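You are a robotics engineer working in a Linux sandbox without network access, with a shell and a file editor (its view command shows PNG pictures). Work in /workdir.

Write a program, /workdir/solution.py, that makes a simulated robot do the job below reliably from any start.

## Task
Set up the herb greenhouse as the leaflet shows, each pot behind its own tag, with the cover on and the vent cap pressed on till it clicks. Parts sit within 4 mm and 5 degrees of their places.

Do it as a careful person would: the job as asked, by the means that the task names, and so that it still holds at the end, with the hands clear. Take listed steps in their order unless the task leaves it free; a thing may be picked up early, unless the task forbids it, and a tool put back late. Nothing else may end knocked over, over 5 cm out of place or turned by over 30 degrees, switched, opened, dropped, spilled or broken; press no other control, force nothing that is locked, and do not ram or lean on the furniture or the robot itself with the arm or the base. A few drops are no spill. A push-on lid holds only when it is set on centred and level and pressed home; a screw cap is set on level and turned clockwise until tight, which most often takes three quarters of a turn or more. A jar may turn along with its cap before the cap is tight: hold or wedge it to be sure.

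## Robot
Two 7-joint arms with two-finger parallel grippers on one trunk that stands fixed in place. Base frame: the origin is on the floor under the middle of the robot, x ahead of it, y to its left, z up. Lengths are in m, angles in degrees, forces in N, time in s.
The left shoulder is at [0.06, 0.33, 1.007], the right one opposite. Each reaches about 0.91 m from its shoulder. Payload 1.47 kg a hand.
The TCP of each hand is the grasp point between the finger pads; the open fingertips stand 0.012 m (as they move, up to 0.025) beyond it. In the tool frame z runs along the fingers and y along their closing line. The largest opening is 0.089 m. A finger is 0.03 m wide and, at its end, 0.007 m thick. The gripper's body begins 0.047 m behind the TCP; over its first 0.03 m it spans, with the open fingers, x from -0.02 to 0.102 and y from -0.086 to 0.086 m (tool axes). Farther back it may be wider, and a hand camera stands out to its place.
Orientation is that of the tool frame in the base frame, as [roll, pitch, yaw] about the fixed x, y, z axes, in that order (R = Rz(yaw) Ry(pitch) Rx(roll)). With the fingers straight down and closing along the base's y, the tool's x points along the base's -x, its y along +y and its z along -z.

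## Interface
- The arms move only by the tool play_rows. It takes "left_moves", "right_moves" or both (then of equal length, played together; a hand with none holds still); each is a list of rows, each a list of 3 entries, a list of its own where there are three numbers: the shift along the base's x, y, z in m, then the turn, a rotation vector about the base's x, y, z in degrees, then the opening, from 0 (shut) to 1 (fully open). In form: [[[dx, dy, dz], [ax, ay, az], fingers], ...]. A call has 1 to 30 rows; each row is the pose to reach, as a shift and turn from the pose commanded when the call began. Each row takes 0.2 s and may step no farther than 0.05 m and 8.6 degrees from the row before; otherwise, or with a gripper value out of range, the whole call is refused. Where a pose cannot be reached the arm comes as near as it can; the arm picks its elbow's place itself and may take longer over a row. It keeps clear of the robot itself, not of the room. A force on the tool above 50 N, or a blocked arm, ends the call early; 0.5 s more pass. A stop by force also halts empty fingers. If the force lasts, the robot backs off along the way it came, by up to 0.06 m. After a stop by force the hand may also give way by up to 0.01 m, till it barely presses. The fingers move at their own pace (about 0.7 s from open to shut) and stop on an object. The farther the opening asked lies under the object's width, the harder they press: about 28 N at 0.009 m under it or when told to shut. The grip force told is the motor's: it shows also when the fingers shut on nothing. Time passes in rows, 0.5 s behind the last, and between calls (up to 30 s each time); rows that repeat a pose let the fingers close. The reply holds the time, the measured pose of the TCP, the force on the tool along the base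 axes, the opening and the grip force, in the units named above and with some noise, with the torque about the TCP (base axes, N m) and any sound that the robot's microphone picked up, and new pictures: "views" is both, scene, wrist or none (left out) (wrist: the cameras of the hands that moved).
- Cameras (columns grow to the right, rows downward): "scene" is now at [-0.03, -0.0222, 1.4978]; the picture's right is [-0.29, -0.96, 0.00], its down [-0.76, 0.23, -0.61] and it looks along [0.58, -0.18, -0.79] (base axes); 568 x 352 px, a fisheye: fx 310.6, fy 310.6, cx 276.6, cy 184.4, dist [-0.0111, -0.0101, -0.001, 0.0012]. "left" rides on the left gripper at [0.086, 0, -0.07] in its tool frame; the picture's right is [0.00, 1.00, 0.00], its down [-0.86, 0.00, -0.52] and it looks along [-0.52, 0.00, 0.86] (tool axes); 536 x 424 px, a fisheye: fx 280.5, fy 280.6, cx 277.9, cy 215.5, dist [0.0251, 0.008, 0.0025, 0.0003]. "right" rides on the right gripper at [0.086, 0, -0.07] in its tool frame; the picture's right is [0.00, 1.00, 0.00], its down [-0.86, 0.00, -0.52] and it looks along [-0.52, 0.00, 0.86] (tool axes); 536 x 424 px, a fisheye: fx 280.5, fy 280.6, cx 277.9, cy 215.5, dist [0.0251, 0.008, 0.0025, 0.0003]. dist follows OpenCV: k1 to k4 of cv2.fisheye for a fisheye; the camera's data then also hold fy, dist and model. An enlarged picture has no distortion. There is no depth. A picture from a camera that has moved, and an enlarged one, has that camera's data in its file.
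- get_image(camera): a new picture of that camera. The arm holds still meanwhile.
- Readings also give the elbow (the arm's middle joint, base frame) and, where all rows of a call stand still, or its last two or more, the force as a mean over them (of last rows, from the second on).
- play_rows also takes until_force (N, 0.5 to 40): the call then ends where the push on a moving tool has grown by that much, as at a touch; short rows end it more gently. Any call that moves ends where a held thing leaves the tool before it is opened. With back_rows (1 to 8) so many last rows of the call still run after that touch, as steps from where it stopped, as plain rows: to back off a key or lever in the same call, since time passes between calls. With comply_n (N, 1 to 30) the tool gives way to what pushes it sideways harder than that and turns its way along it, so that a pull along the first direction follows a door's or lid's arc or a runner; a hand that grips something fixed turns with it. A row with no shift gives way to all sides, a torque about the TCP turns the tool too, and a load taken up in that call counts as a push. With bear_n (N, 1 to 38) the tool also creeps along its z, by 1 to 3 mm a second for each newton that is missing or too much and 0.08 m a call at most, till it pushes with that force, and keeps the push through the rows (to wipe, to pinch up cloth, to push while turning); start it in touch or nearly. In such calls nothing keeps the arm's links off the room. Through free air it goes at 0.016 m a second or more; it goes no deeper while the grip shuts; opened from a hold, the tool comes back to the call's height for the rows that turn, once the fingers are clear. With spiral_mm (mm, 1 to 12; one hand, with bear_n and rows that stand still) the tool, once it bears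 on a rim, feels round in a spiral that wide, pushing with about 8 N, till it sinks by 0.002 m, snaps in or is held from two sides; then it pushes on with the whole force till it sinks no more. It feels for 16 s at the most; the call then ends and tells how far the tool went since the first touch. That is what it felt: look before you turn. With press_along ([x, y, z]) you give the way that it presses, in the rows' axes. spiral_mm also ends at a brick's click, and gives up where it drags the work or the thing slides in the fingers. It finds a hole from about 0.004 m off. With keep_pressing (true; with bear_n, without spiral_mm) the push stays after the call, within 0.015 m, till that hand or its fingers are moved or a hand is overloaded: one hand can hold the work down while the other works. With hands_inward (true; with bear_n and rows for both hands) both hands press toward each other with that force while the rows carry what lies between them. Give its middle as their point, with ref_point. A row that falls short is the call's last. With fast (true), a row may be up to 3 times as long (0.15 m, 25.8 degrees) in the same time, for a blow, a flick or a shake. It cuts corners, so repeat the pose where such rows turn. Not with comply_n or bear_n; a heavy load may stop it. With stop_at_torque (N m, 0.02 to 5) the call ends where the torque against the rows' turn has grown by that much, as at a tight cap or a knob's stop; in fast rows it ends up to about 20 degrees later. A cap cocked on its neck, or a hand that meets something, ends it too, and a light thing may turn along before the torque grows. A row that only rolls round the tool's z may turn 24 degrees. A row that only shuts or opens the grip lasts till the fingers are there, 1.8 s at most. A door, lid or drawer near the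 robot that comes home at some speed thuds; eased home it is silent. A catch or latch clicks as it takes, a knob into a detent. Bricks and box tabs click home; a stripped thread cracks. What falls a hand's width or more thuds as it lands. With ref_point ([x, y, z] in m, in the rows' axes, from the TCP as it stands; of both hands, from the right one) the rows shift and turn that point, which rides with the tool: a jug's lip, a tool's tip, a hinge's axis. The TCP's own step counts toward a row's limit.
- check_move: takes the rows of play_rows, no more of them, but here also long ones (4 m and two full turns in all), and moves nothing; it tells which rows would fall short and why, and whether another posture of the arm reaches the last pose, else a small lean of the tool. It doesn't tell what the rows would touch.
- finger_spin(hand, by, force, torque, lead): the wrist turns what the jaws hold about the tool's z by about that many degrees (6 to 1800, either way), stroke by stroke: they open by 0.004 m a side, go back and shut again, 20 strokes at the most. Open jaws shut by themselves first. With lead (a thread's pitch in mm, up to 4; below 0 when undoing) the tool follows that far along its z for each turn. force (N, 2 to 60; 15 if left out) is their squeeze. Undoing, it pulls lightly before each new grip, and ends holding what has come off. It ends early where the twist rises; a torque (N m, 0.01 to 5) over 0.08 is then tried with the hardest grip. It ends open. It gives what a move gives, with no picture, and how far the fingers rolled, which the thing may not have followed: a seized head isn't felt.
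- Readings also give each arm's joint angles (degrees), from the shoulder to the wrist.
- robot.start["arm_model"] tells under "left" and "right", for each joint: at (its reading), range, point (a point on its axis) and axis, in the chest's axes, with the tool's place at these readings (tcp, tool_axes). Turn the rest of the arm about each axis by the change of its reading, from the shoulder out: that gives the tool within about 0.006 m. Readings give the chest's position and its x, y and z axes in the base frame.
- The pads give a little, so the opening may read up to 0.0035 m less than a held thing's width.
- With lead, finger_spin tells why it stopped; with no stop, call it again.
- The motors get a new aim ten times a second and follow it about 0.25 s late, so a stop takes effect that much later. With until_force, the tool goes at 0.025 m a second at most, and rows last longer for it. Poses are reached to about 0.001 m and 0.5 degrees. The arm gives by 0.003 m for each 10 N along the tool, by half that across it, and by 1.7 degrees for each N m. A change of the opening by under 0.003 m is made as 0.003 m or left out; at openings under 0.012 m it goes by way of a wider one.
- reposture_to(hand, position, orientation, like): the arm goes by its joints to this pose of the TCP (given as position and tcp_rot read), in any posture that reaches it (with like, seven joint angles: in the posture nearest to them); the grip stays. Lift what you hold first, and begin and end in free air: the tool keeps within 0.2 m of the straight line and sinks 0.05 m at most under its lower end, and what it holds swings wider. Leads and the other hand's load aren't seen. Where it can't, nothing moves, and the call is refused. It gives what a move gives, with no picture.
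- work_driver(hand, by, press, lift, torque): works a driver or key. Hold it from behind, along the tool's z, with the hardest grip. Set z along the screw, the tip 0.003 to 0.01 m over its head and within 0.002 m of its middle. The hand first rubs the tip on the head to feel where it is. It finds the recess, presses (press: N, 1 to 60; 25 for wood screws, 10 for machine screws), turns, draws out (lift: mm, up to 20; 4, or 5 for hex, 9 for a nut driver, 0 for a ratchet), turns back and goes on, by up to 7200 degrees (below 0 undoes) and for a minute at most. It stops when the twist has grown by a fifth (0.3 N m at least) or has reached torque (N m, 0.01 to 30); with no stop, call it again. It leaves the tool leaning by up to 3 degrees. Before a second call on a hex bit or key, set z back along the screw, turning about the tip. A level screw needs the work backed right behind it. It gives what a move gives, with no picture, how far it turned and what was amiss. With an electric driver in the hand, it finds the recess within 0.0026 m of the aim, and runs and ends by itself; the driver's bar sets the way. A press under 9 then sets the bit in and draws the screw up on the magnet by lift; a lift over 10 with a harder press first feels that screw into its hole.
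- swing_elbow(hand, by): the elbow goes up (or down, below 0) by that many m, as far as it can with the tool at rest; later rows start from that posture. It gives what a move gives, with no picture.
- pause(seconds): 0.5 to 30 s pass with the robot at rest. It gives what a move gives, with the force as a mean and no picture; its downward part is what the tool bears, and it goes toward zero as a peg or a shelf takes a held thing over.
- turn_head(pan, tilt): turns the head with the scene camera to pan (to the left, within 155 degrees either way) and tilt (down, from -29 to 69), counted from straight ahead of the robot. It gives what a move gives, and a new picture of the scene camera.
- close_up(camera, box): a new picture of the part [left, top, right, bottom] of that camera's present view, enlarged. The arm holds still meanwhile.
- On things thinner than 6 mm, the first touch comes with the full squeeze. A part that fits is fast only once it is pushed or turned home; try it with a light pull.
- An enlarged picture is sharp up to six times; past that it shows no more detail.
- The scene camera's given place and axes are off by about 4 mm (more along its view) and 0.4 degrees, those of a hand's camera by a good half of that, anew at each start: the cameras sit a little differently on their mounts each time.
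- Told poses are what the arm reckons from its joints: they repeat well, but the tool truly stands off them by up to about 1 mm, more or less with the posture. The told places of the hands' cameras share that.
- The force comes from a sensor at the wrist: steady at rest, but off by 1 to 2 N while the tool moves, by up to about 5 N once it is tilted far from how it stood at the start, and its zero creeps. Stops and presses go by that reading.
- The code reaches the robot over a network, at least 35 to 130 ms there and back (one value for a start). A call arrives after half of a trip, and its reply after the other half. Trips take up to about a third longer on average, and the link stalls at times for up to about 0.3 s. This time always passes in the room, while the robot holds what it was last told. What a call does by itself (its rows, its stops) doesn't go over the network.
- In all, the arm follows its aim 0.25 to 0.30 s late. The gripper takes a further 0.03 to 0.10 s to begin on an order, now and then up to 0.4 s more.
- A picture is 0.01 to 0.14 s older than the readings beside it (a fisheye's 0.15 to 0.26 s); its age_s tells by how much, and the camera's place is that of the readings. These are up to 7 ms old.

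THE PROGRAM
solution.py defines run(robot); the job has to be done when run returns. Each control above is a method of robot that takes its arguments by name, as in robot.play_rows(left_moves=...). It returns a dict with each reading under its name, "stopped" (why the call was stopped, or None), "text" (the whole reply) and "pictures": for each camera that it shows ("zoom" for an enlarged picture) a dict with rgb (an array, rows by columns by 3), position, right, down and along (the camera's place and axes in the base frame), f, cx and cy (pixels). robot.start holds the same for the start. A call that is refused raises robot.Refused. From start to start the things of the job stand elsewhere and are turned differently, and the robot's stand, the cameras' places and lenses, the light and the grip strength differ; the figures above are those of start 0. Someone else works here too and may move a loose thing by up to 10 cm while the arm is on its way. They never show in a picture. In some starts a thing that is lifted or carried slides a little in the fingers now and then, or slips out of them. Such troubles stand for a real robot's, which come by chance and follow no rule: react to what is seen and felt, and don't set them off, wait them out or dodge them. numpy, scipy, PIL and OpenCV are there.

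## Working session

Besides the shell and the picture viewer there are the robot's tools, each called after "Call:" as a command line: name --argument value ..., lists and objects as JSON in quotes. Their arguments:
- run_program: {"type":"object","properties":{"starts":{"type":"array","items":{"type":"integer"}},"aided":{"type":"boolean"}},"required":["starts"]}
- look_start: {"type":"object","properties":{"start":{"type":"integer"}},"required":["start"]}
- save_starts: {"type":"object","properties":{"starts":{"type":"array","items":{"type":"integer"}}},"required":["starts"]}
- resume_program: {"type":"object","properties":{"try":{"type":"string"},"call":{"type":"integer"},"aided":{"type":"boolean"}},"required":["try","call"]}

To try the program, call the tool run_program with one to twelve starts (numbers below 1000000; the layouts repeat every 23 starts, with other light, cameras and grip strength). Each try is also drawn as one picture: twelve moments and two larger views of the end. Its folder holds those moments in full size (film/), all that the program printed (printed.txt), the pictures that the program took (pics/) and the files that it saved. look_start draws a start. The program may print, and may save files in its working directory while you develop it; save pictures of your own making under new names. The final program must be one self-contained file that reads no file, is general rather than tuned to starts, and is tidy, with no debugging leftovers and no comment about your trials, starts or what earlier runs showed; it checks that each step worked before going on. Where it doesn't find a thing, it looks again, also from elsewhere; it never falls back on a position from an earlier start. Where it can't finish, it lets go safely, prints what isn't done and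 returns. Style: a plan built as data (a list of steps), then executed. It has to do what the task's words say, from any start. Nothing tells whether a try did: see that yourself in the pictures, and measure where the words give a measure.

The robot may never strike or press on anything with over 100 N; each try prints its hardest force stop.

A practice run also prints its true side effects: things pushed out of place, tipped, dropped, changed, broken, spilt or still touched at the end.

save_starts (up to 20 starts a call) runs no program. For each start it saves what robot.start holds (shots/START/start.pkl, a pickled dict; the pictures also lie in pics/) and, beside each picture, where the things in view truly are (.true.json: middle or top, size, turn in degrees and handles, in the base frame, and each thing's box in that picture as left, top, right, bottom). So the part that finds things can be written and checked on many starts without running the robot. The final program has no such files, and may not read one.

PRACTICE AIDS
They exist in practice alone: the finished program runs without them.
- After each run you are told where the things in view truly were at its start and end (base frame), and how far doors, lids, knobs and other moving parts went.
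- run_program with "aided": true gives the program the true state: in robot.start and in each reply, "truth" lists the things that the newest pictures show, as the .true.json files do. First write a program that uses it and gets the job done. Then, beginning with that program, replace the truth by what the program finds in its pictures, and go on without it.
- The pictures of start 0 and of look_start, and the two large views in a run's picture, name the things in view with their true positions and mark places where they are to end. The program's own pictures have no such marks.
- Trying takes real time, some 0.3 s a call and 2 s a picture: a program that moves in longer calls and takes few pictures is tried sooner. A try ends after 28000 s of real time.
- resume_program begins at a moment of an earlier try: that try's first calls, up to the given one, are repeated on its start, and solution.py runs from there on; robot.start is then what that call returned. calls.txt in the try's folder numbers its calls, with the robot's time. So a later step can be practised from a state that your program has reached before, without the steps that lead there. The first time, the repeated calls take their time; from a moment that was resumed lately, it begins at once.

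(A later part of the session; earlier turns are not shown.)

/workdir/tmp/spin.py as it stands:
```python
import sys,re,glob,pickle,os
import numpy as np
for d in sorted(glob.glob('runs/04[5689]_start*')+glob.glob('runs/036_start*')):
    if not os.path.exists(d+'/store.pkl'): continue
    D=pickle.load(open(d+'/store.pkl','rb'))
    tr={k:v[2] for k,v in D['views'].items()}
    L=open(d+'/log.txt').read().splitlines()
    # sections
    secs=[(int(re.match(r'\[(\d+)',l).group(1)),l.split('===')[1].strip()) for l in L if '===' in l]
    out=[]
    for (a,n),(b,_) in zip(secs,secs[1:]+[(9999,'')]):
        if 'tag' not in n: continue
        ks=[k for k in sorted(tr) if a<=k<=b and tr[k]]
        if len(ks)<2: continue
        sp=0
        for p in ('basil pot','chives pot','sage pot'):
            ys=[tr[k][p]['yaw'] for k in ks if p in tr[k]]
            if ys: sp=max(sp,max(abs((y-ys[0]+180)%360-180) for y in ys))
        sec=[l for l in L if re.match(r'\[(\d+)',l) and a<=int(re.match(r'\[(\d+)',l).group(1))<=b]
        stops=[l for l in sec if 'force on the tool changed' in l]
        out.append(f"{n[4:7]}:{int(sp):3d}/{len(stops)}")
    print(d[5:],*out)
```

```bash
cd /workdir && cat src/f_parts.py | sed -n 1,264p
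```

```text
# ---------------------------------------------------------------- the parts
# Each part's frame has z up and its origin in the middle of its underside (the deck's: of its top face).
# x runs from front to back when the part is in place; the long sides and the tags' faces run along y.

HERBS = {"basil": "red", "chives": "blue", "sage": "yellow"}
TABLE, BOARD, RAILS = 0.74, 0.010, 0.012
TROUGH_SIZE, TROUGH_WALL = (0.120, 0.280, 0.062), 0.0045
DECK_SIZE, DECK_SEAT = (0.106, 0.266, 0.003), 0.0537
BAYS, HOLE_X, HOLE_RADIUS = (0.078, 0.0, -0.078), 0.014, 0.0243
SLOT_X, SOCKET_TOP = -0.0362, 0.0125
POT_RADIUS, POT_HEIGHT, POT_COLLAR, POT_DEPTH, PLANT_TOP = 0.027, 0.054, 0.042, 0.040, 0.078
TAG_WIDTH, TAG_HEIGHT, TAG_NECK, STEM_WIDTH, TAG_THICKNESS = 0.0356, 0.050, 0.024, 0.0115, 0.003
COVER_SIZE, ROOF, NECK_RADIUS, NECK_TOP = (0.105, 0.265, 0.077), 0.0755, 0.014, 0.097
CAP_RADIUS, CAP_HEIGHT, CAP_DEPTH = 0.0185, 0.014, 0.007
VENT_RING, VENT_RADIUS = 0.009, 0.002

ROUND, EITHER_WAY = range(0, 360, 15), (0, 180)
TO_AND_FRO = np.array([(x, 0, 0) for x in (0, 0, -1, 1, -2, 2, -3, 3)])
WAYS_ROUND = [*np.eye(3), (0, 2, 0), (2, 0, 0), (1.7, 1.7, 0), (1.7, -1.7, 0), (0, 3.3, 0), (3.3, 0, 0)]
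ALL_ROUND = np.array([(0, 0, 0)] * 2 + [np.multiply(way, sign) for way in WAYS_ROUND for sign in (1, -1)])

# A way to lie: the poses over a table at z = 0, the outlines to search for, and those for a close look.
# A part in a steady rest is level, on one of the supports that it may have at first.
Rest = namedtuple("Rest", "poses outlines close steady")
# solids: convex bodies. spins: the turns about z that leave it alike. cell: the step of a search.
# supports: the heights on which it may stand. stable: the pitches in which it can be laid down.
# held, seated: what shows of it in these states. holder: what stays behind when it is taken.
# vents: how many holes tell its top from an underside of the same shape. clear: one can see through it.
Shape = namedtuple("Shape", "solids colour spins cell supports stable rests held seated holder vents clear",
                   defaults=[(), 0, False])
# The jaws close along one of the axes, from opening to width, and open again to release. They reach past
# point by depth, less short. pitches: the least, the best and the largest lean of the fingers against the
# part's z when it is set on its seat. askew: how far it is turned about its z when it is let go, so that it
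# tips into the pose that is meant. A part's first hold is the one for setting it on its seat.
Hold = namedtuple("Hold", "point axes depth width opening release pitches askew short", defaults=[(), (0,), 0])
# The part is looked at from standoff (nearer, higher) and at the heights over its seat, where mark shows
# the seat. At brink, just over its guide, it is lined up to within leeway (x, y, yaw). It is lowered to sink,
# or up to drop higher where the hand needs room, and must come down to within slack. tries: where to try,
# in units of leeway. Under the height entry it is in its guide already.
Setting = namedtuple("Setting", "standoff heights mark brink leeway sink drop slack tries entry",
                     defaults=[ALL_ROUND, 0])


def laid(solids, level, yaw, pitch=0, roll=0):
    """The pose in which a part, so turned, has its middle over the origin and its lowest point on level."""
    rotation = Rotation.from_euler("ZXY", (yaw, roll, pitch), degrees=True).as_matrix()
    points = np.vstack(solids) @ rotation.T
    return pose_of((*-(points.min(0) + points.max(0))[:2] / 2, level - points[:, 2].min()), rotation)


def rests(solids, outlines, levels, yaws, leans=((0, 0),), close=None, steady=False):
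    return [Rest([laid(solids, level, yaw, *lean) for yaw in yaws], outlines, close or outlines, steady)
            for level in levels for lean in leans]


def sides(turns):
    return [turn(side * UP)[:, 1] for side in turns]


def make_trough():
    x, y, z = np.multiply(TROUGH_SIZE, (0.5, 0.5, 1))
    walls = [box((s * x, s * (x - TROUGH_WALL)), (-y, y), (0, z)) for s in (1, -1)]
    walls += [box((-x, x), (s * y, s * (y - TROUGH_WALL)), (0, z)) for s in (1, -1)]
    outlines = [Outline("green", rounded(2 * x, 2 * y, 0.006, (0.002, z - 0.001)))]
    ways = rests(walls, outlines, [0], range(-90, 90, 5), steady=True)
    return Part("trough", Shape(walls, None, EITHER_WAY, 0.004, [0], (), ways, (), outlines))


def make_deck(trough):
    raised = [box((-0.018, 0.018), (y - 0.002, y + 0.002), (0, 0.027)) for y in (-0.118, 0.118)]
    raised += [box((SLOT_X - 0.006, SLOT_X + 0.006), (y - 0.0125, y + 0.0125), (0, SOCKET_TOP)) for y in BAYS]
    plate = np.vstack([rectangle(*DECK_SIZE[:2], z) for z in (0.0, -DECK_SIZE[2])])
    solids = [plate] + raised
    holes = [Outline("not white", circle(HOLE_RADIUS, 0, HOLE_X, y), behind=raised) for y in BAYS]
    slots = [Outline("dark", rectangle(0.004, 0.013, SOCKET_TOP, SLOT_X, y)) for y in BAYS]
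    outlines = holes + slots + [Outline("white", plate[:4], behind=raised)]
    ways = rests(solids, outlines, (BOARD + RAILS, BOARD / 2), range(0, 360, 5), steady=True)
    ways += rests(solids, outlines, (0.005, 0.045), range(0, 360, 6), [(0, 0), (25, 0), (-25, 0), (0, 15), (0, -15)])
    ways += rests(solids, outlines, [0.005], range(0, 360, 6), [(50, 0), (-50, 0)])
    shape = Shape(solids, None, [0], 0.003, (0, BOARD, BOARD + RAILS), (), ways, outlines, holes + slots)
    hold = Hold((SLOT_X, 0, 0.0067), sides(EITHER_WAY), 0.0057, 0.024, 0.040, 0.036, (8, 25, 45))
    setting = Setting((0.04, 0.05), (0.025,), (), 0.015, (0.0007, 0.0006, 0.3), -0.006, 0.001, 0.003)
    return Part("deck", shape, [hold], setting, trough, DECK_SEAT * UP)


def make_pot(herb, deck):
    colour = HERBS[herb]
    collar = cylinder(POT_RADIUS, POT_COLLAR, POT_HEIGHT)
    cone = np.vstack([circle(0.0235, POT_COLLAR), circle(0.017, 0.0)])
    body = np.vstack([collar, circle(0.017, 0.0)])
    soil = Outline("dark", circle(POT_RADIUS - 0.0025, POT_HEIGHT))
    standing, hanging = [soil, Outline(colour, body)], [soil, Outline(colour, collar)]
    lying = [Outline(colour, collar, behind=[cone]), Outline(colour, cone, behind=[collar])]
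    ways = rests([body], standing, [BOARD / 2], [0], steady=True)
    ways += rests([body], hanging, [DECK_SEAT - POT_DEPTH], [0]) + rests([body], standing, [DECK_SEAT], [0])
    ways += rests([body], lying, (0.005, 0.03, 0.055), ROUND, [(77, 0)])
    ways += rests([body], standing, (0.005, 0.035), range(0, 360, 30), [(25, 0), (50, 0)])
    solids = [collar, cone, cylinder(0.011, POT_HEIGHT, PLANT_TOP)]
    shape = Shape(solids, colour, ROUND, 0.002, (0, BOARD), (0, 77), ways, standing, hanging)
    holds = [Hold((0, 0, 0.048), sides(ROUND), 0.011, 2 * POT_RADIUS, 0.074, 0.061, (0, 25, 65)),
             Hold((0, 0, 0.018), sides(ROUND), 0.009, 0.043, 0.054, 0.074),
             Hold((0, 0, POT_HEIGHT / 2), [UP, -UP], 0.009, POT_HEIGHT, 0.07, 0.07, short=0.017)]
    setting = Setting((0.04, 0.09), (0.05,), [Outline("not white", circle(HOLE_RADIUS, POT_DEPTH))],
                      0.046, (0.002, 0.002, 0), 0.001, 0.02, 0.008)
    return Part(herb + " pot", shape, holds, setting, deck, (HOLE_X, 0, -POT_DEPTH))


def make_tag(herb, deck):
    colour, half, stem = HERBS[herb], TAG_WIDTH / 2, STEM_WIDTH / 2
    profiles = ([(half, TAG_NECK), (half, TAG_HEIGHT - 0.0033), (half - 0.001, TAG_HEIGHT - 0.001),
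                 (half - 0.0033, TAG_HEIGHT)], [(0.003, 0.0), (stem, 0.005), (stem, TAG_NECK)])
    solids = [np.vstack([box((-TAG_THICKNESS / 2, TAG_THICKNESS / 2), (-y, y), (z,)) for y, z in profile])
              for profile in profiles]
    head, foot = (Outline(colour, body, behind=[other]) for body, other in (solids, solids[::-1]))
    ways = rests(solids, [head], [BOARD], range(-90, 90, 15), steady=True)
    ways += rests(solids, [head], [DECK_SEAT + SOCKET_TOP - TAG_NECK], range(-90, 90, 15))
    ways += rests(solids, [head, foot], (0.005, 0.03, 0.055), ROUND,
                  [(90, 0), (55, 0), (125, 0), (20, 0), (160, 0), (90, 40), (90, -40), (0, 90)])
    shape = Shape(solids, colour, EITHER_WAY, 0.002, [BOARD], [90], ways, [head, foot], [head],
                  holder=[box((-0.008, 0.008), (-0.012, 0.012), (0, 0.026))])
    holds = [Hold((0, 0, 0.040), sides(EITHER_WAY), 0.013, TAG_WIDTH, 0.050, 0.044, (0, 22, 66)),
             Hold((0, 0, 0.012), sides(EITHER_WAY), 0.003, STEM_WIDTH, 0.024, 0.024),
             Hold((0, 0, TAG_HEIGHT / 2), [UP, -UP], 0.003, TAG_HEIGHT, 0.062, 0.062),
             Hold((0, 0, 0.041), sides((90, 270)), 0.002, TAG_THICKNESS, 0.024, 0.04, askew=(70, -70))]
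    setting = Setting((0.0, 0.07), (0.036, 0.028), [Outline("dark", rectangle(0.004, 0.013, TAG_NECK))],
                      0.026, (0.0005, 0.001, 0), -0.003, 0.009, 0.003, TO_AND_FRO, 0.019)
    return Part(herb + " tag", shape, holds, setting, deck, (SLOT_X, 0, SOCKET_TOP - TAG_NECK))


def make_cover(trough):
    """The clear walls look grey; through the roof, their lower edge frames a lighter patch."""
    length, width = COVER_SIZE[0] - 0.004, COVER_SIZE[1] - 0.004
    solids = [np.vstack([rectangle(*COVER_SIZE[:2], z) for z in (0, COVER_SIZE[2])]),
              cylinder(NECK_RADIUS, COVER_SIZE[2], NECK_TOP)]
    vent = Outline("dark", circle(0.011, NECK_TOP))
    walls = [Outline("grey", rounded(length, width, 0.003, (0.0, COVER_SIZE[2] - 0.001))), vent]
    ways = rests(solids, walls, [BOARD / 2], range(-90, 90, 5), close=[vent], steady=True)
    ways += rests(solids, walls, (0.005, 0.06), range(0, 360, 6), [(0, 0), (20, 0), (0, 12)], close=[vent])
    shape = Shape(solids, None, EITHER_WAY, 0.003, (0, BOARD), (), ways,
                  [Outline("light", rectangle(length, width, 0.0015)), vent], [vent], clear=True)
    hold = Hold((0, 0, COVER_SIZE[2] + 0.010), sides(ROUND), 0.007, 2 * NECK_RADIUS, 0.05, 0.05, (8, 26, 45))
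    setting = Setting((0.0, 0.065), (0.06,), (), 0.013, (0.001, 0.001, 0.4), -0.006, 0.001, 0.0028)
    return Part("cover", shape, [hold], setting, trough, DECK_SEAT * UP)


def make_cap(cover):
    solids = [cylinder(CAP_RADIUS, 0, CAP_HEIGHT)]
    top = [Outline("green", circle(CAP_RADIUS - 0.0002, CAP_HEIGHT - 0.001))]
    whole = [Outline("green", cylinder(CAP_RADIUS - 0.0002, 0.0005, CAP_HEIGHT - 0.001))]
    levels = (0.005, 0.03, DECK_SEAT + COVER_SIZE[2])
    ways = rests(solids, top, [BOARD / 2], [0], steady=True)
    ways += rests(solids, whole, levels, [0]) + rests(solids, whole, levels, ROUND, [(30, 0), (90, 0)])
    shape = Shape(solids, "green", ROUND, 0.002, (0, BOARD), (0, 90), ways, whole, top, vents=8)
    hold = Hold((0, 0, 0.007), sides(ROUND), 0.0055, 2 * CAP_RADIUS, 0.06, 0.05, (0, 20, 65))
    setting = Setting((0.04, 0.017), (0.013,), [Outline("dark", circle(0.011, CAP_DEPTH))],
                      0.010, (0.0008, 0.0008, 0), -0.003, 0.001, 0.003)
    return Part("cap", shape, [hold], setting, cover, (NECK_TOP - CAP_DEPTH) * UP)


class Part:
    """A part of the kit, whose seat is a pose in the frame of its base.

    It is placed once it has been seen on its seat, and upset while it may lie in any pose.
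    """

    def __init__(self, name, shape, holds=(), setting=None, base=None, seat=(0, 0, 0)):
        self.name, self.shape, self.holds, self.setting = name, shape, holds, setting
        self.base, self.seat = base, pose_of(seat)
        self.skin = skin(shape.solids, 0.03 * norm(np.ptp(np.vstack(shape.solids), axis=0)))
        self.centre = (self.skin.min(0) + self.skin.max(0)) / 2
        self.radius = norm(self.skin - self.centre, axis=1).max()
        self.pose = self.first_pose = None
        self.rest, self.views, self.drags = None, [], []
        self.placed, self.upset, self.height_known = base is None, False, False

    def solids(self):
        return [place(self.pose, body) for body in self.shape.solids]

    def middle(self):
        return place(self.pose, self.centre)

    def lowest(self, pose):
        return place(pose, self.skin)[..., 2].min(-1)

    def top(self, way):
        """Where a finger bears on it to draw it along: on top, a little behind where it is held."""
        points = place(self.pose, self.skin)
        spot = place(self.pose, self.holds[0].point) - 0.16 * self.holds[0].width * unit(way)
        return np.append(spot[:2], points[norm((points - spot)[:, :2], axis=1) < 0.005, 2].max(initial=spot[2]))

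    def spread(self, shift, tilt, yaw):
        """How far off each coordinate of its pose may be; an upright round part has no yaw to find."""
        yaw = yaw if tilt or self.shape.spins is not ROUND else 0
        return [shift, shift, 0 if self.height_known else shift, tilt, tilt, yaw]

    def flipped(self, pose):
        return pose @ nudged(np.eye(4), np.array([0, 0, 0, 180, 0, 0]), self.centre)

    def alike(self, pose, flips=False):
        """Of the poses in which it would look the same, the one nearest to the last."""
        poses = [one @ upright((0, 0, 0), spin) for one in (pose, self.flipped(pose))[:1 + flips]
                 for spin in self.shape.spins]
        return min(poses, key=lambda one: norm((one - self.pose)[:3, :3]))

    def seat_pose(self):
        return self.base.pose @ self.seat

    def height(self):
        """How high it is over its seat."""
        return (self.pose - self.seat_pose())[2, 3]

    def vent_holes(self, view, pose):
        """How strongly its ring of vent holes shows in a view, and their outlines."""
        count = self.shape.vents
        wave = ripple(view, place(pose, circle(VENT_RING, CAP_HEIGHT, count=64)), count)
        middles = circle(VENT_RING, 0, count=count) @ turn(np.angle(wave, deg=True) / count * UP)
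        return abs(wave), [Outline("dark", circle(VENT_RADIUS, CAP_HEIGHT, x, y, 12)) for x, y, _ in middles]


def make_parts():
    """All parts by name. The bay of each pot and tag is filled in from the leaflet."""
    trough = make_trough()
    deck, cover = make_deck(trough), make_cover(trough)
    herbs = [make(herb, deck) for make in (make_pot, make_tag) for herb in HERBS]
    return {part.name: part for part in (trough, deck, *herbs, cover, make_cap(cover))}


def paper_corners(view):
    """The corners of the largest sheet of paper in a view, the lower ones first and the left of each pair first."""
    rgb = cv2.GaussianBlur(view.rgb, (0, 0), 1.0)
    paper = has_tint(rgb, "pale") & (rgb.min(-1) > 0.6 * np.percentile(rgb.min(-1), 95))
    patches = cv2.findContours(cv2.erode(np.uint8(paper), np.ones((5, 5))), cv2.RETR_EXTERNAL, cv2.CHAIN_APPROX_NONE)[0]
    if not patches:
        raise Trouble("the leaflet is nowhere to be seen")
    border = max(patches, key=cv2.contourArea)[:, 0]
    return border[(border @ [(-1, 1, -1, 1), (1, 1, -1, -1)]).argmax(0)]


def leaning_sheet(view, corners, table):
    """Level strips that follow a sheet which stands on the table."""
    eye = view.pose[:3, 3]
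    rays = np.column_stack([(corners - view.middle) / view.focal, np.ones(4)]) @ view.pose[:3, :3].T
    foot = eye + rays[:2] * (table - eye[2]) / rays[:2, 2:]
    top = eye + rays[2:] * (np.linalg.pinv(rays[2:].T * (1, -1)) @ (foot[0] - foot[1]))[:, None]
    edges = np.linspace(foot, top, 12)
    return [np.vstack(pair) for pair in zip(edges, edges[1:])]


def herbs_on_leaflet(view, corners):
    """The herbs from left to right as the leaflet's largest drawing of the pots has them."""
    rgb = cv2.GaussianBlur(view.rgb, (0, 0), 1.0)
    sheet = cv2.fillConvexPoly(np.zeros(rgb.shape[:2], np.float32), cv2.convexHull(corners), 1.0)
    width = int(np.ptp(corners[:, 0])) + 1
    masks = [cv2.GaussianBlur(sheet * has_tint(rgb, colour), (0, 0), width / 100) for colour in HERBS.values()]
    group = cv2.minMaxLoc(np.prod([cv2.GaussianBlur(mask, (0, 0), width / 25) for mask in masks], axis=0))[3]
    near = cv2.circle(np.zeros_like(sheet), group, width // 10, 1.0, cv2.FILLED)
    spots = {herb: cv2.minMaxLoc(near * (1.5 * mask - 0.5 * sum(masks)))[3] for herb, mask in zip(HERBS, masks)}
    herbs = sorted(spots, key=spots.get)
    steps = np.diff([spots[herb] for herb in herbs], axis=0) / width
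    if (steps[:, 0] < 0.02).any() or (np.abs(steps) > 0.09).any():
        raise Trouble("the leaflet can't be made out")
    return herbs
```

```bash
cd /workdir && sed -i "s/L=open(d+'\/log.txt').read().splitlines()/L=[re.sub(r'^\\\\[ +','[',l) for l in open(d+'\/log.txt').read().splitlines()]/" tmp/spin.py && python3 tmp/spin.py
```

```text
036_start48 bas:  0/1 chi:  0/1 sag:  0/1
036_start49 bas:  0/1 chi:  0/1 sag:  0/1
036_start50 bas:  0/1 chi:  0/1 sag:  0/1
036_start51 bas:  0/1 chi:  0/1 sag:  0/1
036_start52 bas:  0/0 chi:  0/0 sag:  0/0
036_start53 bas:  0/1 chi:  0/1 sag:  0/1
036_start54 bas:  0/1 chi:  0/1 sag:  0/1
036_start55 bas:  0/1 chi:  0/1 sag:  0/1
045_start100 sag:  0/1 chi:  0/1 bas:  0/1
045_start101 sag:  0/1 chi:  0/1 bas:  0/1
045_start102 sag:  0/1 chi:  0/1 bas:  0/1
045_start103 sag:  0/1 chi:  0/1 bas:  1/1
045_start115 sag:  0/1 chi:  0/1 bas:  0/1
045_start116 sag:  0/1 chi:  0/1 bas:  0/1
045_start117 sag:  0/1 chi:  0/1 bas:  0/0
045_start118 sag:  0/1 chi:  0/1 bas:  0/1
045_start119 sag:  0/1 chi:  0/0 bas:  0/1
045_start120 sag:  0/0 sag:  0/1 chi:  0/1 bas:  0/1
045_start121 sag:  0/1 chi:  0/1 bas:  0/1
045_start99 sag:  0/1 chi:  0/1 bas:  0/1
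046_start120 sag:  0/1 chi:  0/1 bas:  0/1
046_start122 sag:  0/1 chi:  0/1 bas:  0/0
046_start123 sag:  0/0 sag:  0/3 chi:  0/1 bas:  0/0 bas:  0/1 bas:  0/1 bas:  1/3
046_start124 sag:  0/1 chi:  0/1 bas:  0/1
046_start125 sag:  0/0 chi:  0/1 bas:  0/0
046_start126 sag:  0/1 chi:  0/1 bas:  0/1
046_start138 sag:  0/1 chi:  0/1 bas:  0/1
046_start139 sag:  0/1 chi:  0/1 bas:  0/1
046_start140 sag:  0/12 sag:  0/2 sag:  0/1 sag:  0/1 chi:  0/1 bas:  0/1
046_start141 sag:  0/1 chi:  0/0 bas:  0/1
046_start142 sag:  0/1 chi:  0/1 bas:  0/1
046_start143 sag:  0/1 chi:  0/1 bas:  1/1
048_start140 sag:  0/1 chi:  0/1 bas:  0/0
048_start141 sag:  0/1 chi:  0/1 bas:  0/0
048_start143 sag:  1/1 chi:  0/1 bas:  1/0
048_start144 sag:  0/1 chi:  0/1 bas:  0/1
048_start145 sag:  1/1 chi:  0/1 bas:  0/1
048_start146 sag:  0/1 chi:  0/1 bas:  0/1 chi:  0/0
048_start147 sag:  0/0 chi:  0/1 bas:  0/1
048_start148 sag:  0/1 chi:  0/1 bas:  0/1
048_start149 sag:  0/1 chi:  0/1 bas:  0/1
048_start161 sag:  0/1 chi:  0/1 bas:  0/1
048_start162 sag:  0/1 chi:  0/0 bas:  0/1
048_start163 sag:  0/1 chi:110/3 bas:  0/1
```

```bash
cd /workdir && cat src/g_arm.py
```

```text
# ---------------------------------------------------------------- the arms

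FULL_OPENING, FINGER_HALF_WIDTH, TIP_DEPTH = 0.0888, 0.015, 0.0005
UPPER_ARM, FOREARM, WRIST_OFFSET, HAND_LENGTH = 0.2977, 0.351, 0.076, 0.2468
ELBOW_UP, TRIMS = (0, 20, 0, 90, 0, 50, 0), 4
CAMERA_MOUNT = pose_of((0.0857, 0.0, -0.0703), turn((0, -31.15, 0)) @ turn((0, 0, 90)))
FINGER_SKIN = np.vstack([skin([box((-0.015, 0.015), (0, 0.007), (-0.006, 0)),
                               box((-0.015, 0.015), (0, 0.011), (-0.04, -0.006))], 0.005),
                         skin([box((-0.018, 0.018), (0, 0.03), (-0.075, -0.034))], 0.012)])
PALM_SKIN = np.vstack([skin([box((-0.02, 0.102), (-0.086, 0.086), (-0.077, -0.047))], 0.018),
                       skin([box((-0.05, 0.11), (-0.07, 0.07), (-0.25, -0.077))], 0.035),
                       circle(WRIST_OFFSET + 0.05, -HAND_LENGTH, count=24)])
# The straight edges of an open finger as the hand's camera sees them, in the tool frame.
FINGER_EDGES = np.array([
    [[12.0, -69.8, -45.4], [12.0, -62.1, -37.7]], [[15.0, -53.0, -29.0], [15.0, -52.9, -11.9]],
    [[15.0, -51.9, -2.4], [15.0, -51.9, 10.3]], [[15.0, -51.0, 10.25], [15.0, -47.2, 10.25]],
    [[9.4, -44.3, 10.2], [-10.5, -44.3, 10.15]], [[-14.2, -44.3, 7.5], [-14.2, -44.3, -22.6]]]) / 1000


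def lean(azimuth, tilt, roll=0.0):
    """Tool axes with the fingers down, leaning by tilt toward azimuth, and the camera on that side."""
    return Rotation.from_euler("ZXY", (azimuth, roll, -tilt), degrees=True).as_matrix() * (1, -1, -1)


def lean_of(tool):
    azimuth, roll, pitch = Rotation.from_matrix(tool[:3, :3] * (1, -1, -1)).as_euler("ZXY", degrees=True)
    return np.array([azimuth, -pitch, roll])


def finger_length(width):
    """How far the fingertips stand beyond the TCP at an opening."""
    return float(np.sqrt(0.055 ** 2 - (width / 2 - 0.009) ** 2) - 0.030)


def pinch(point, width, depth, azimuth, tilt, roll=0.0, off=0.0):
    """The tool pose that has the fingertips' low corner depth under point.

    At point's height, it lies off the middle of the pads by that share of their breadth.
    """
    level, axes = lean(azimuth, 0, roll), lean(azimuth, tilt, roll)
    way, slope = (1 if tilt >= 0 else -1), np.tan(np.radians(abs(tilt) + 0.01))
    behind = depth * slope
    ahead = min(depth / slope, 2 * FINGER_HALF_WIDTH * np.hypot(1, slope) - behind)
    corner = point + level @ (way * (behind - ahead) / 2 + off * (behind + ahead), 0, depth)
    return pose_of(corner - axes @ (-way * FINGER_HALF_WIDTH, 0, finger_length(width)), axes)


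def hand_points(*widths):
    """Points all over the hand, with the fingers at each of the widths, in the tool frame."""
    finger = np.vstack([FINGER_SKIN + (0, width / 2, finger_length(width)) for width in widths])
    return np.vstack([finger, finger * (1, -1, 1), PALM_SKIN])


def close_up(robot, camera, wide, points):
    """A picture of the part of a wide view that holds the points, enlarged where that is possible."""
    pixels = wide.project(points)
    size = np.array(wide.rgb.shape[1::-1])
    half = int(max(np.ptp(pixels, axis=0).max() / 2, 46))
    if half > 0.4 * size[1]:
        return robot.get_image(camera=camera)["pictures"][camera]
    middle = np.clip((pixels.min(0) + pixels.max(0)) / 2, half, size - half).astype(int)
    return robot.close_up(camera=camera, box=np.append(middle - half, middle + half).tolist())["pictures"]["zoom"]


class Arm:
    """One arm: its readings, the pose last asked of it (aim), and its load with that one's pose in the tool (held)."""

    def __init__(self, robot, side):
        self.robot, self.side = robot, side
        self.shoulder = np.add(robot.start["chest position"], robot.start["arm_model"][side]["point"][1])
        self.home = pose_of((0.45, 1.6 * self.shoulder[1], 1.05), lean(0, 10))
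        self.lens = View(robot.start["pictures"][side])
        self.mount, self.mount_support = CAMERA_MOUNT, 0.0
        self.load = self.hold = self.held = None
        self.stuck, self.sounds, self.droop = False, "", 0.0
        self.read(robot.start)
        self.aim, self.opening = self.pose, self.width

    def read(self, reply):
        axes = Rotation.from_euler("xyz", reply[self.side + "_tcp_rot"], degrees=True).as_matrix()
        self.pose = pose_of(reply[self.side + "_position"] - self.droop * UP, axes)
        self.width, self.joints = reply[self.side + "_width"], reply[self.side + "_joint angles"]
        self.force = np.array(reply.get(self.side + "_mean force", reply[self.side + "_wrist_force"]))
        self.sounds += reply.get("heard") or ""
        if self.load:
            self.load.pose = self.pose @ self.held
        return reply

    def correct(self, droop):
        """Takes down that the hand is by so much lower than it was thought to be."""
        self.droop += droop
        self.pose, self.aim = shifted(self.pose, -droop * UP), shifted(self.aim, -droop * UP)

    def strain(self, tool):
        """How awkward a pose, or each of a stack, is with the elbow up: 0 if easy, over 1 if hardly reached."""
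        along = tool[..., :3, 2]
        flange, elbow = tool[..., :3, 3] - HAND_LENGTH * along, self.shoulder
        for _ in range(3):
            side = unit(elbow - flange - dot(elbow - flange, along) * along)
            wrist = flange + WRIST_OFFSET * side
            reach, line = norm(wrist - self.shoulder, axis=-1, keepdims=True), unit(wrist - self.shoulder)
            run = np.clip((reach ** 2 + UPPER_ARM ** 2 - FOREARM ** 2) / (2 * reach), -UPPER_ARM, UPPER_ARM)
            elbow = self.shoulder + run * line + np.sqrt(UPPER_ARM ** 2 - run ** 2) * unit(UP - line[..., 2:] * line)
        cosines = [dot(unit(wrist - elbow), along), -dot(side, tool[..., :3, 0])]
        bend, twist = np.degrees(np.arccos(np.clip(cosines, -1, 1)))
        excess = [(reach - 0.6) / 0.04, (reach - 0.63) / 0.008, (0.35 - reach) / 0.05, (38 - bend) / 20,
                  (twist - 80) / 110, (twist - 140) / 15, (TABLE + 0.12 - wrist[..., 2:]) / 0.04]
        return (np.maximum(excess, 0) ** 2).sum(0)[..., 0]

    def effort(self, tool):
        """The strain of coming down to a pose."""
        return np.maximum(self.strain(tool), self.strain(pose_of(0.07 * UP) @ tool))

    def contorted(self):
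        """Whether the arm has been stopped, or its wrist is nearly straight or has flipped over."""
        return self.stuck or self.joints[5] < 12 or abs(self.joints[4]) > 70

    def posture(self, tool):
        """A pose's position and lean, with the azimuth counted the way that the wrist can turn."""
        azimuth, tilt, roll = lean_of(tool)
        return np.array([*tool[:3, 3], nearest(azimuth, heading(tool[:3, 3] - self.shoulder), 360), tilt, roll])

    def send(self, steps, **options):
        fingers = float(np.clip(self.opening / FULL_OPENING, 0, 1))
        rows = [[step[:3].tolist(), step[3:].tolist(), fingers] for step in steps]
        return self.read(self.robot.play_rows(**{self.side + "_moves": rows}, **options))

    def play(self, poses, **options):
        """Plays one call's poses and tells whether it ended at a touch that was asked for."""
        stopped = self.send([between(self.aim, pose) for pose in poses], **options)["stopped"] or ""
        miss = between(poses[-1], self.pose)
        arrived = not stopped and norm(miss[:3]) < 0.0015 and norm(miss[3:]) < 1
        self.aim = nudged(poses[-1], 0.3 * miss) if arrived else self.pose
        if self.load and ("left the tool" in stopped or self.width < self.opening + 0.0012):
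            part, self.load = self.load, None
            raise Trouble(f"the {part.name} slipped out of the fingers")
        if "as much as was asked" in stopped:
            return True
        if stopped or norm(miss[:3]) > 0.008 or norm(miss[3:]) > 4:
            self.stuck = True
            raise Trouble(f"the {self.side} arm fell short of its aim ({stopped or 'out of reach'})")
        return False

    def move(self, *path, step=0.045, settle=2, **options):
        """Goes along straight lines through the path's poses, easing in and out; True after a touch."""
        path = (self.aim,) + path
        legs = [between(a, b) for a, b in zip(path, path[1:])]
        marks = np.cumsum([0] + [max(norm(leg[:3]) / step, norm(leg[3:]) / 7.5, 1e-6) for leg in legs])
        rows = np.arange(1, int(marks[-1]) + 4)
        pace = np.cumsum(np.minimum(3, np.minimum(rows, rows[::-1])))
        poses = []
        for at in np.interp(pace / pace[-1] * marks[-1], marks, range(len(marks))):
            leg = min(int(at), len(legs) - 1)
            poses.append(nudged(path[leg], (at - leg) * legs[leg]))
        poses += [path[-1]] * settle
        return any(self.play(call, **options) for call in np.array_split(poses, (len(poses) + 29) // 30))

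    def trim(self, goal, leeway):
        """Makes up for small misses till all of the load is within leeway (x, y) of where goal has it."""
        points = place(self.held, self.load.skin)
        for _ in range(TRIMS):
            if (np.abs(place(goal, points) - place(self.pose, points))[:, :2] > leeway).any():
                self.play([nudged(self.aim, 0.5 * between(self.pose, goal))] * 2)

    def rise(self, height):
        self.move(shifted(self.aim, height * UP), step=0.02, settle=1)

    def grip(self, opening):
        self.opening = opening
        self.play([self.aim] * 2)

    def go_home(self):
        angles = Rotation.from_matrix(self.home[:3, :3]).as_euler("xyz", degrees=True)
        self.read(self.robot.reposture_to(hand=self.side, position=self.home[:3, 3].tolist(),
                                          orientation=angles.tolist(), like=list(ELBOW_UP)))
        self.aim, self.stuck = self.pose, False

    def look(self, points=None):
        """The hand camera's view, enlarged round the points if there are any."""
        self.lens.pose = self.pose @ self.mount
        if points is None:
            picture = self.robot.get_image(camera=self.side)["pictures"][self.side]
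        else:
            picture = close_up(self.robot, self.side, self.lens, points)
        half, tip = self.width / 2, finger_length(self.width) - 0.0015
        bodies = [box((-0.03, 0.035), (-0.05, 0.05), (-0.08, -0.047))]
        for s in (1, -1):
            bodies.append(box((-FINGER_HALF_WIDTH, FINGER_HALF_WIDTH), (s * half, s * (half + 0.009)), (-0.05, tip)))
            bodies.append(box((-0.018, 0.018), (s * (half + 0.006), s * (half + 0.03)), (-0.06, tip - 0.034)))
        return View(picture, self.pose @ self.mount, [place(self.pose, body) for body in bodies])

    def calibrate(self, view):
        """Finds how the camera sits on the hand from where a wide view has the open fingers."""
        bare = copy(view)
        bare.blockers = []
        edges = [Outline("dark", e, True) for edge in FINGER_EDGES for e in (edge, edge[::-1] * (1, -1, 1))]
        found = fit([bare], self.pose, edges, [0.004] * 3 + [0.2] * 3, (0.005, 0.002, 0.001, 0.0005))
        if found.support > self.mount_support:
            self.mount, self.mount_support = inv(found.pose) @ view.pose, found.support
            view.pose = self.pose @ self.mount
```

```bash
cd /workdir && cat runs/046_start123/printed.txt | head -20; echo; cat runs/048_start146/printed.txt | head; echo; grep -n -A60 'PUT basil tag' runs/046_start123/log.txt | grep -v ' play ' | cut -c1-190 | head -90
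```

```text
stick the sage tag in its slot: the sage tag slipped out of the fingers
stick the basil tag in its slot: the basil tag slipped out of the fingers
stick the basil tag in its slot: the basil tag slipped out of the fingers
stick the basil tag in its slot: the basil tag slipped out of the fingers
The greenhouse is set up.
calls 359 time 718.4

The greenhouse is set up.
calls 272 time 504.3

295:[191 374.2] === PUT basil tag
297-[193 377.9]  search basil tag 1.00 rest 0 [764.6 340.1 750. ] y0.0 t0.0 | err [-0.4  0.1  0. ] yaw 0.0 true tilt 0
298-[193 377.9]  TAKE basil tag seat 0.02 l [ 0. 20.  0.  0.] -> [688.1  60.7 782.2] y4.9 t0.0
300-[195 379.9]  take basil tag sup 0.85 seen 0.86 moved [-0.4 -0.3 -0.6  0.   0.   0.2] | err [-0.8 -0.2 -0.6] yaw 0.2 true tilt 0
301-[195 379.9]     check sup 1.00 seen 0.87
306-[199 389.3]  TROUBLE in put the basil tag slipped out of the fingers
307-[199 389.3] === RECOVER
309:[200 390.9] === PUT basil tag
311-[202 393.9]  search trough 1.00 rest 0 [730.7 -14.2 740. ] y5.0 t0.0 | err [ 0.7 -0.2  0. ] yaw -0.0 true tilt 0
313-[204 397.0]  search basil tag 1.00 rest 2 [740.8 265.4 749.9] y0.1 t92.3 | err [-1.2  1.  -2.1] yaw -0.9 true tilt 90
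316-[208 404.8]   search basil tag 0.56 rest 3 [737.8 260.2 732.8] y-159.2 t68.6 | err [-2.5 -3.  -9. ] yaw 19.8 true tilt 90
317-[208 404.8]   search basil tag 1.00 rest 2 [741.  264.5 751.5] y29.8 t91.6 | err [-1.   0.2 -0.2] yaw 28.8 true tilt 90
318-[208 404.8]  closer basil tag 1.00 rest 2 [741.3 264.4 751.9] y-47.8 t90.6 | err [-0.7 -0.1  0.6] yaw -48.8 true tilt 90
319-[208 404.8]  TAKE basil tag aside 0.04 l [ 1.1  0.  -0.7  0. ] -> [591.4   3.7 741.5] y1.9 t90.0
321-[210 413.8]  take basil tag sup 0.81 seen 0.84 moved [ 0.  -0.   0.1  0.4 -0.2 -0.1] | err [-0.7 -0.1  0.7] yaw -19.3 true tilt 90
322-[210 413.8]     check sup 1.00 seen 0.83
327-[214 421.5]  SET DOWN [591.4   3.7 741.5] y1.9 t90.0
329-[215 424.8]   TROUBLE in set_down the basil tag slipped out of the fingers
330-[215 424.8]  TROUBLE in put the basil tag slipped out of the fingers
331-[215 424.8] === RECOVER
333:[216 426.4] === PUT basil tag
335-[218 429.4]  search trough 1.00 rest 0 [730.2 -14.3 740. ] y4.9 t0.0 | err [ 0.2 -0.3  0. ] yaw -0.1 true tilt 0
337-[220 432.2]  search basil tag 0.56 rest 6 [657.7 110.1 787.6] y-14.1 t143.9 | err [ 9.   3.4 26.4] yaw -3.1 true tilt 90
340-[224 439.7]   search basil tag 1.00 rest 2 [658.  100.5 744.8] y10.7 t92.2 | err [-0.5 -0.6  2.8] yaw 21.7 true tilt 90
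341-[224 439.7]   search basil tag 0.25 rest 3 [623.9  87.9 736.3] y93.6 t57.3 | err [-2.6  1.5  8.8] yaw -75.4 true tilt 90
342-[224 439.7]  closer basil tag 0.87 rest 2 [658.1 101.2 742.5] y-24.7 t90.5 | err [-0.5 -0.1  1.3] yaw -13.7 true tilt 90
343-[224 439.7]  TAKE basil tag aside 0.05 l [-10.8   5.   -0.1   0. ] -> [591.4 -66.5 741.5] y1.9 t90.0
345-[226 451.1]  take basil tag sup 0.58 seen 0.84 moved [-0.  -0.1  0.5 -0.3 -1.  -0. ] | err [-0.5 -0.2  1.3] yaw -7.2 true tilt 90
346-[226 451.1]     check sup 0.47 seen 0.83
351-[230 458.6]  TROUBLE in put the basil tag slipped out of the fingers
352-[230 458.6] === RECOVER
354:[231 460.2] === PUT basil tag
356-[233 462.8]  search trough 1.00 rest 0 [730.4 -14.2 740. ] y4.9 t0.0 | err [ 0.4 -0.2  0. ] yaw -0.1 true tilt 0
358-[235 465.7]  search basil tag 0.82 rest 2 [655.7 104.6 749.8] y-11.8 t90.7 | err [ 2.7 -0.7  8.4] yaw -11.8 true tilt 90
361-[239 473.1]   search basil tag 1.00 rest 2 [652.5 104.6 743.1] y6.4 t90.7 | err [-0.5 -0.6  1.8] yaw 6.4 true tilt 90
362-[239 473.1]   search basil tag 0.37 rest 12 [653.5 106.  747.9] y-16.6 t94.0 | err [0.6 0.5 5.2] yaw -16.6 true tilt 90
363-[239 473.1]  closer basil tag 0.94 rest 10 [652.5 104.8 742.6] y1.8 t90.5 | err [-0.5 -0.4  1.4] yaw 1.8 true tilt 90
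364-[239 473.1]  TAKE basil tag aside 0.04 l [0.4 5.  0.  0. ] -> [591.4 -66.3 741.5] y1.9 t90.0
366-[241 485.4]  take basil tag sup 0.52 seen 0.83 moved [ 0.2 -0.2  0.4  1.  -1.4 -0.6] | err [-0.3 -0.3  1.1] yaw 28.7 true tilt 90
367-[241 485.4]     check sup 0.64 seen 0.83
372-[245 493.3]  SET DOWN [591.4 -66.3 741.5] y1.9 t90.0
375-[247 502.6]   let go basil tag over seat [ -96.7 -127.6  -40. ]
379-[251 509.2]  search basil tag 1.00 rest 2 [593.3 -66.4 748. ] y45.8 t91.8 | err [ 1.9 -1.2  6.3] yaw 14.8 true tilt 90
382-[255 516.6]   search basil tag 0.58 rest 1 [540.6 -99.9 778.7] y6.5 t12.5 | err [-27.1 -17.   62.1] yaw -24.5 true tilt 90
383-[255 516.6]   search basil tag 1.00 rest 2 [591.1 -65.9 743.4] y-133.6 t89.5 | err [-0.3 -0.9  2.6] yaw 15.4 true tilt 90
384-[255 516.6]  closer basil tag 0.81 rest 10 [591.  -65.2 741.9] y129.0 t89.9 | err [-0.4 -0.1  1. ] yaw -82.0 true tilt 90
385-[255 516.6]  TAKE basil tag seat 1.39 l [-148.9  -25.    -0.7    0. ] -> [688.1  61.  782.2] y-175.1 t0.0
387-[257 524.1]  take basil tag sup 0.61 seen 0.82 moved [ 0.1  0.1 -0.1 -1.1  1.4  0.6] | err [-0.2 -0.3  1.6] yaw -14.4 true tilt 90
388-[257 524.1]     check sup 0.77 seen 0.78
395-[264 539.9]  load(13) basil tag sup 0.80 seen 0.59 moved [ 2.9 -0.  -1.1  0.6 -2.4  0.5] | err [ 0.5 -0.7 -4.2] yaw -0.4 true tilt 2
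396-[264 539.9]   search trough 0.73 rest 0 [730.4 -14.7 740. ] y5.0 t0.0 | err [ 0.4 -0.7  0. ] yaw 0.0 true tilt 0
397-[264 539.9]  trough trough sup 0.70 seen 0.78 moved [-0.1 -0.5  0.   0.   0.   0.1] | err [ 0.3 -0.6  0. ] yaw 0.0 true tilt 0
398-[264 539.9]  seat deck sup 1.00 seen 1.00 moved [ 0.5 -0.2  0.   0.   0.   0. ] 
400-[266 542.3]  load(13) basil tag sup 0.78 seen 0.69 moved [-1.5 -4.4  0.4 -6.4  1.3  0.3] | err [-0.1 -0.6 -4.1] yaw 0.2 true tilt 4
401-[266 542.3]  seat deck sup 1.00 seen 0.73 moved [-0.6 -0.3  0.   0.   0.   0. ] 
403-[268 544.4]  load(13) basil tag sup 0.77 seen 0.69 moved [-0.1  0.  -3.9  0.1 -0.   0. ] | err [-0.7  0.1 -3.7] yaw 0.7 true tilt 3
404-[268 544.4]  seat deck sup 0.86 seen 0.61 moved [0.1 0.2 0.  0.  0.  0. ] 
406-[269 546.2]  trim basil tag [0.43, 0.35, 0.43]
407-[269 546.2]  trim left [0.43, 0.35, 0.43] calls 0
409-[270 550.0]  let go basil tag over seat [-0.4  0.1 -1.9]
412-[273 553.0] seated basil tag sup 0.99 seen 0.87 moved [-0.4  0.3 -1.7  0.   0.   0.2] | err [-0.1  0.  -1.5] yaw 0.1 true tilt 0
413-[273 553.0] === LOOK OVER
```

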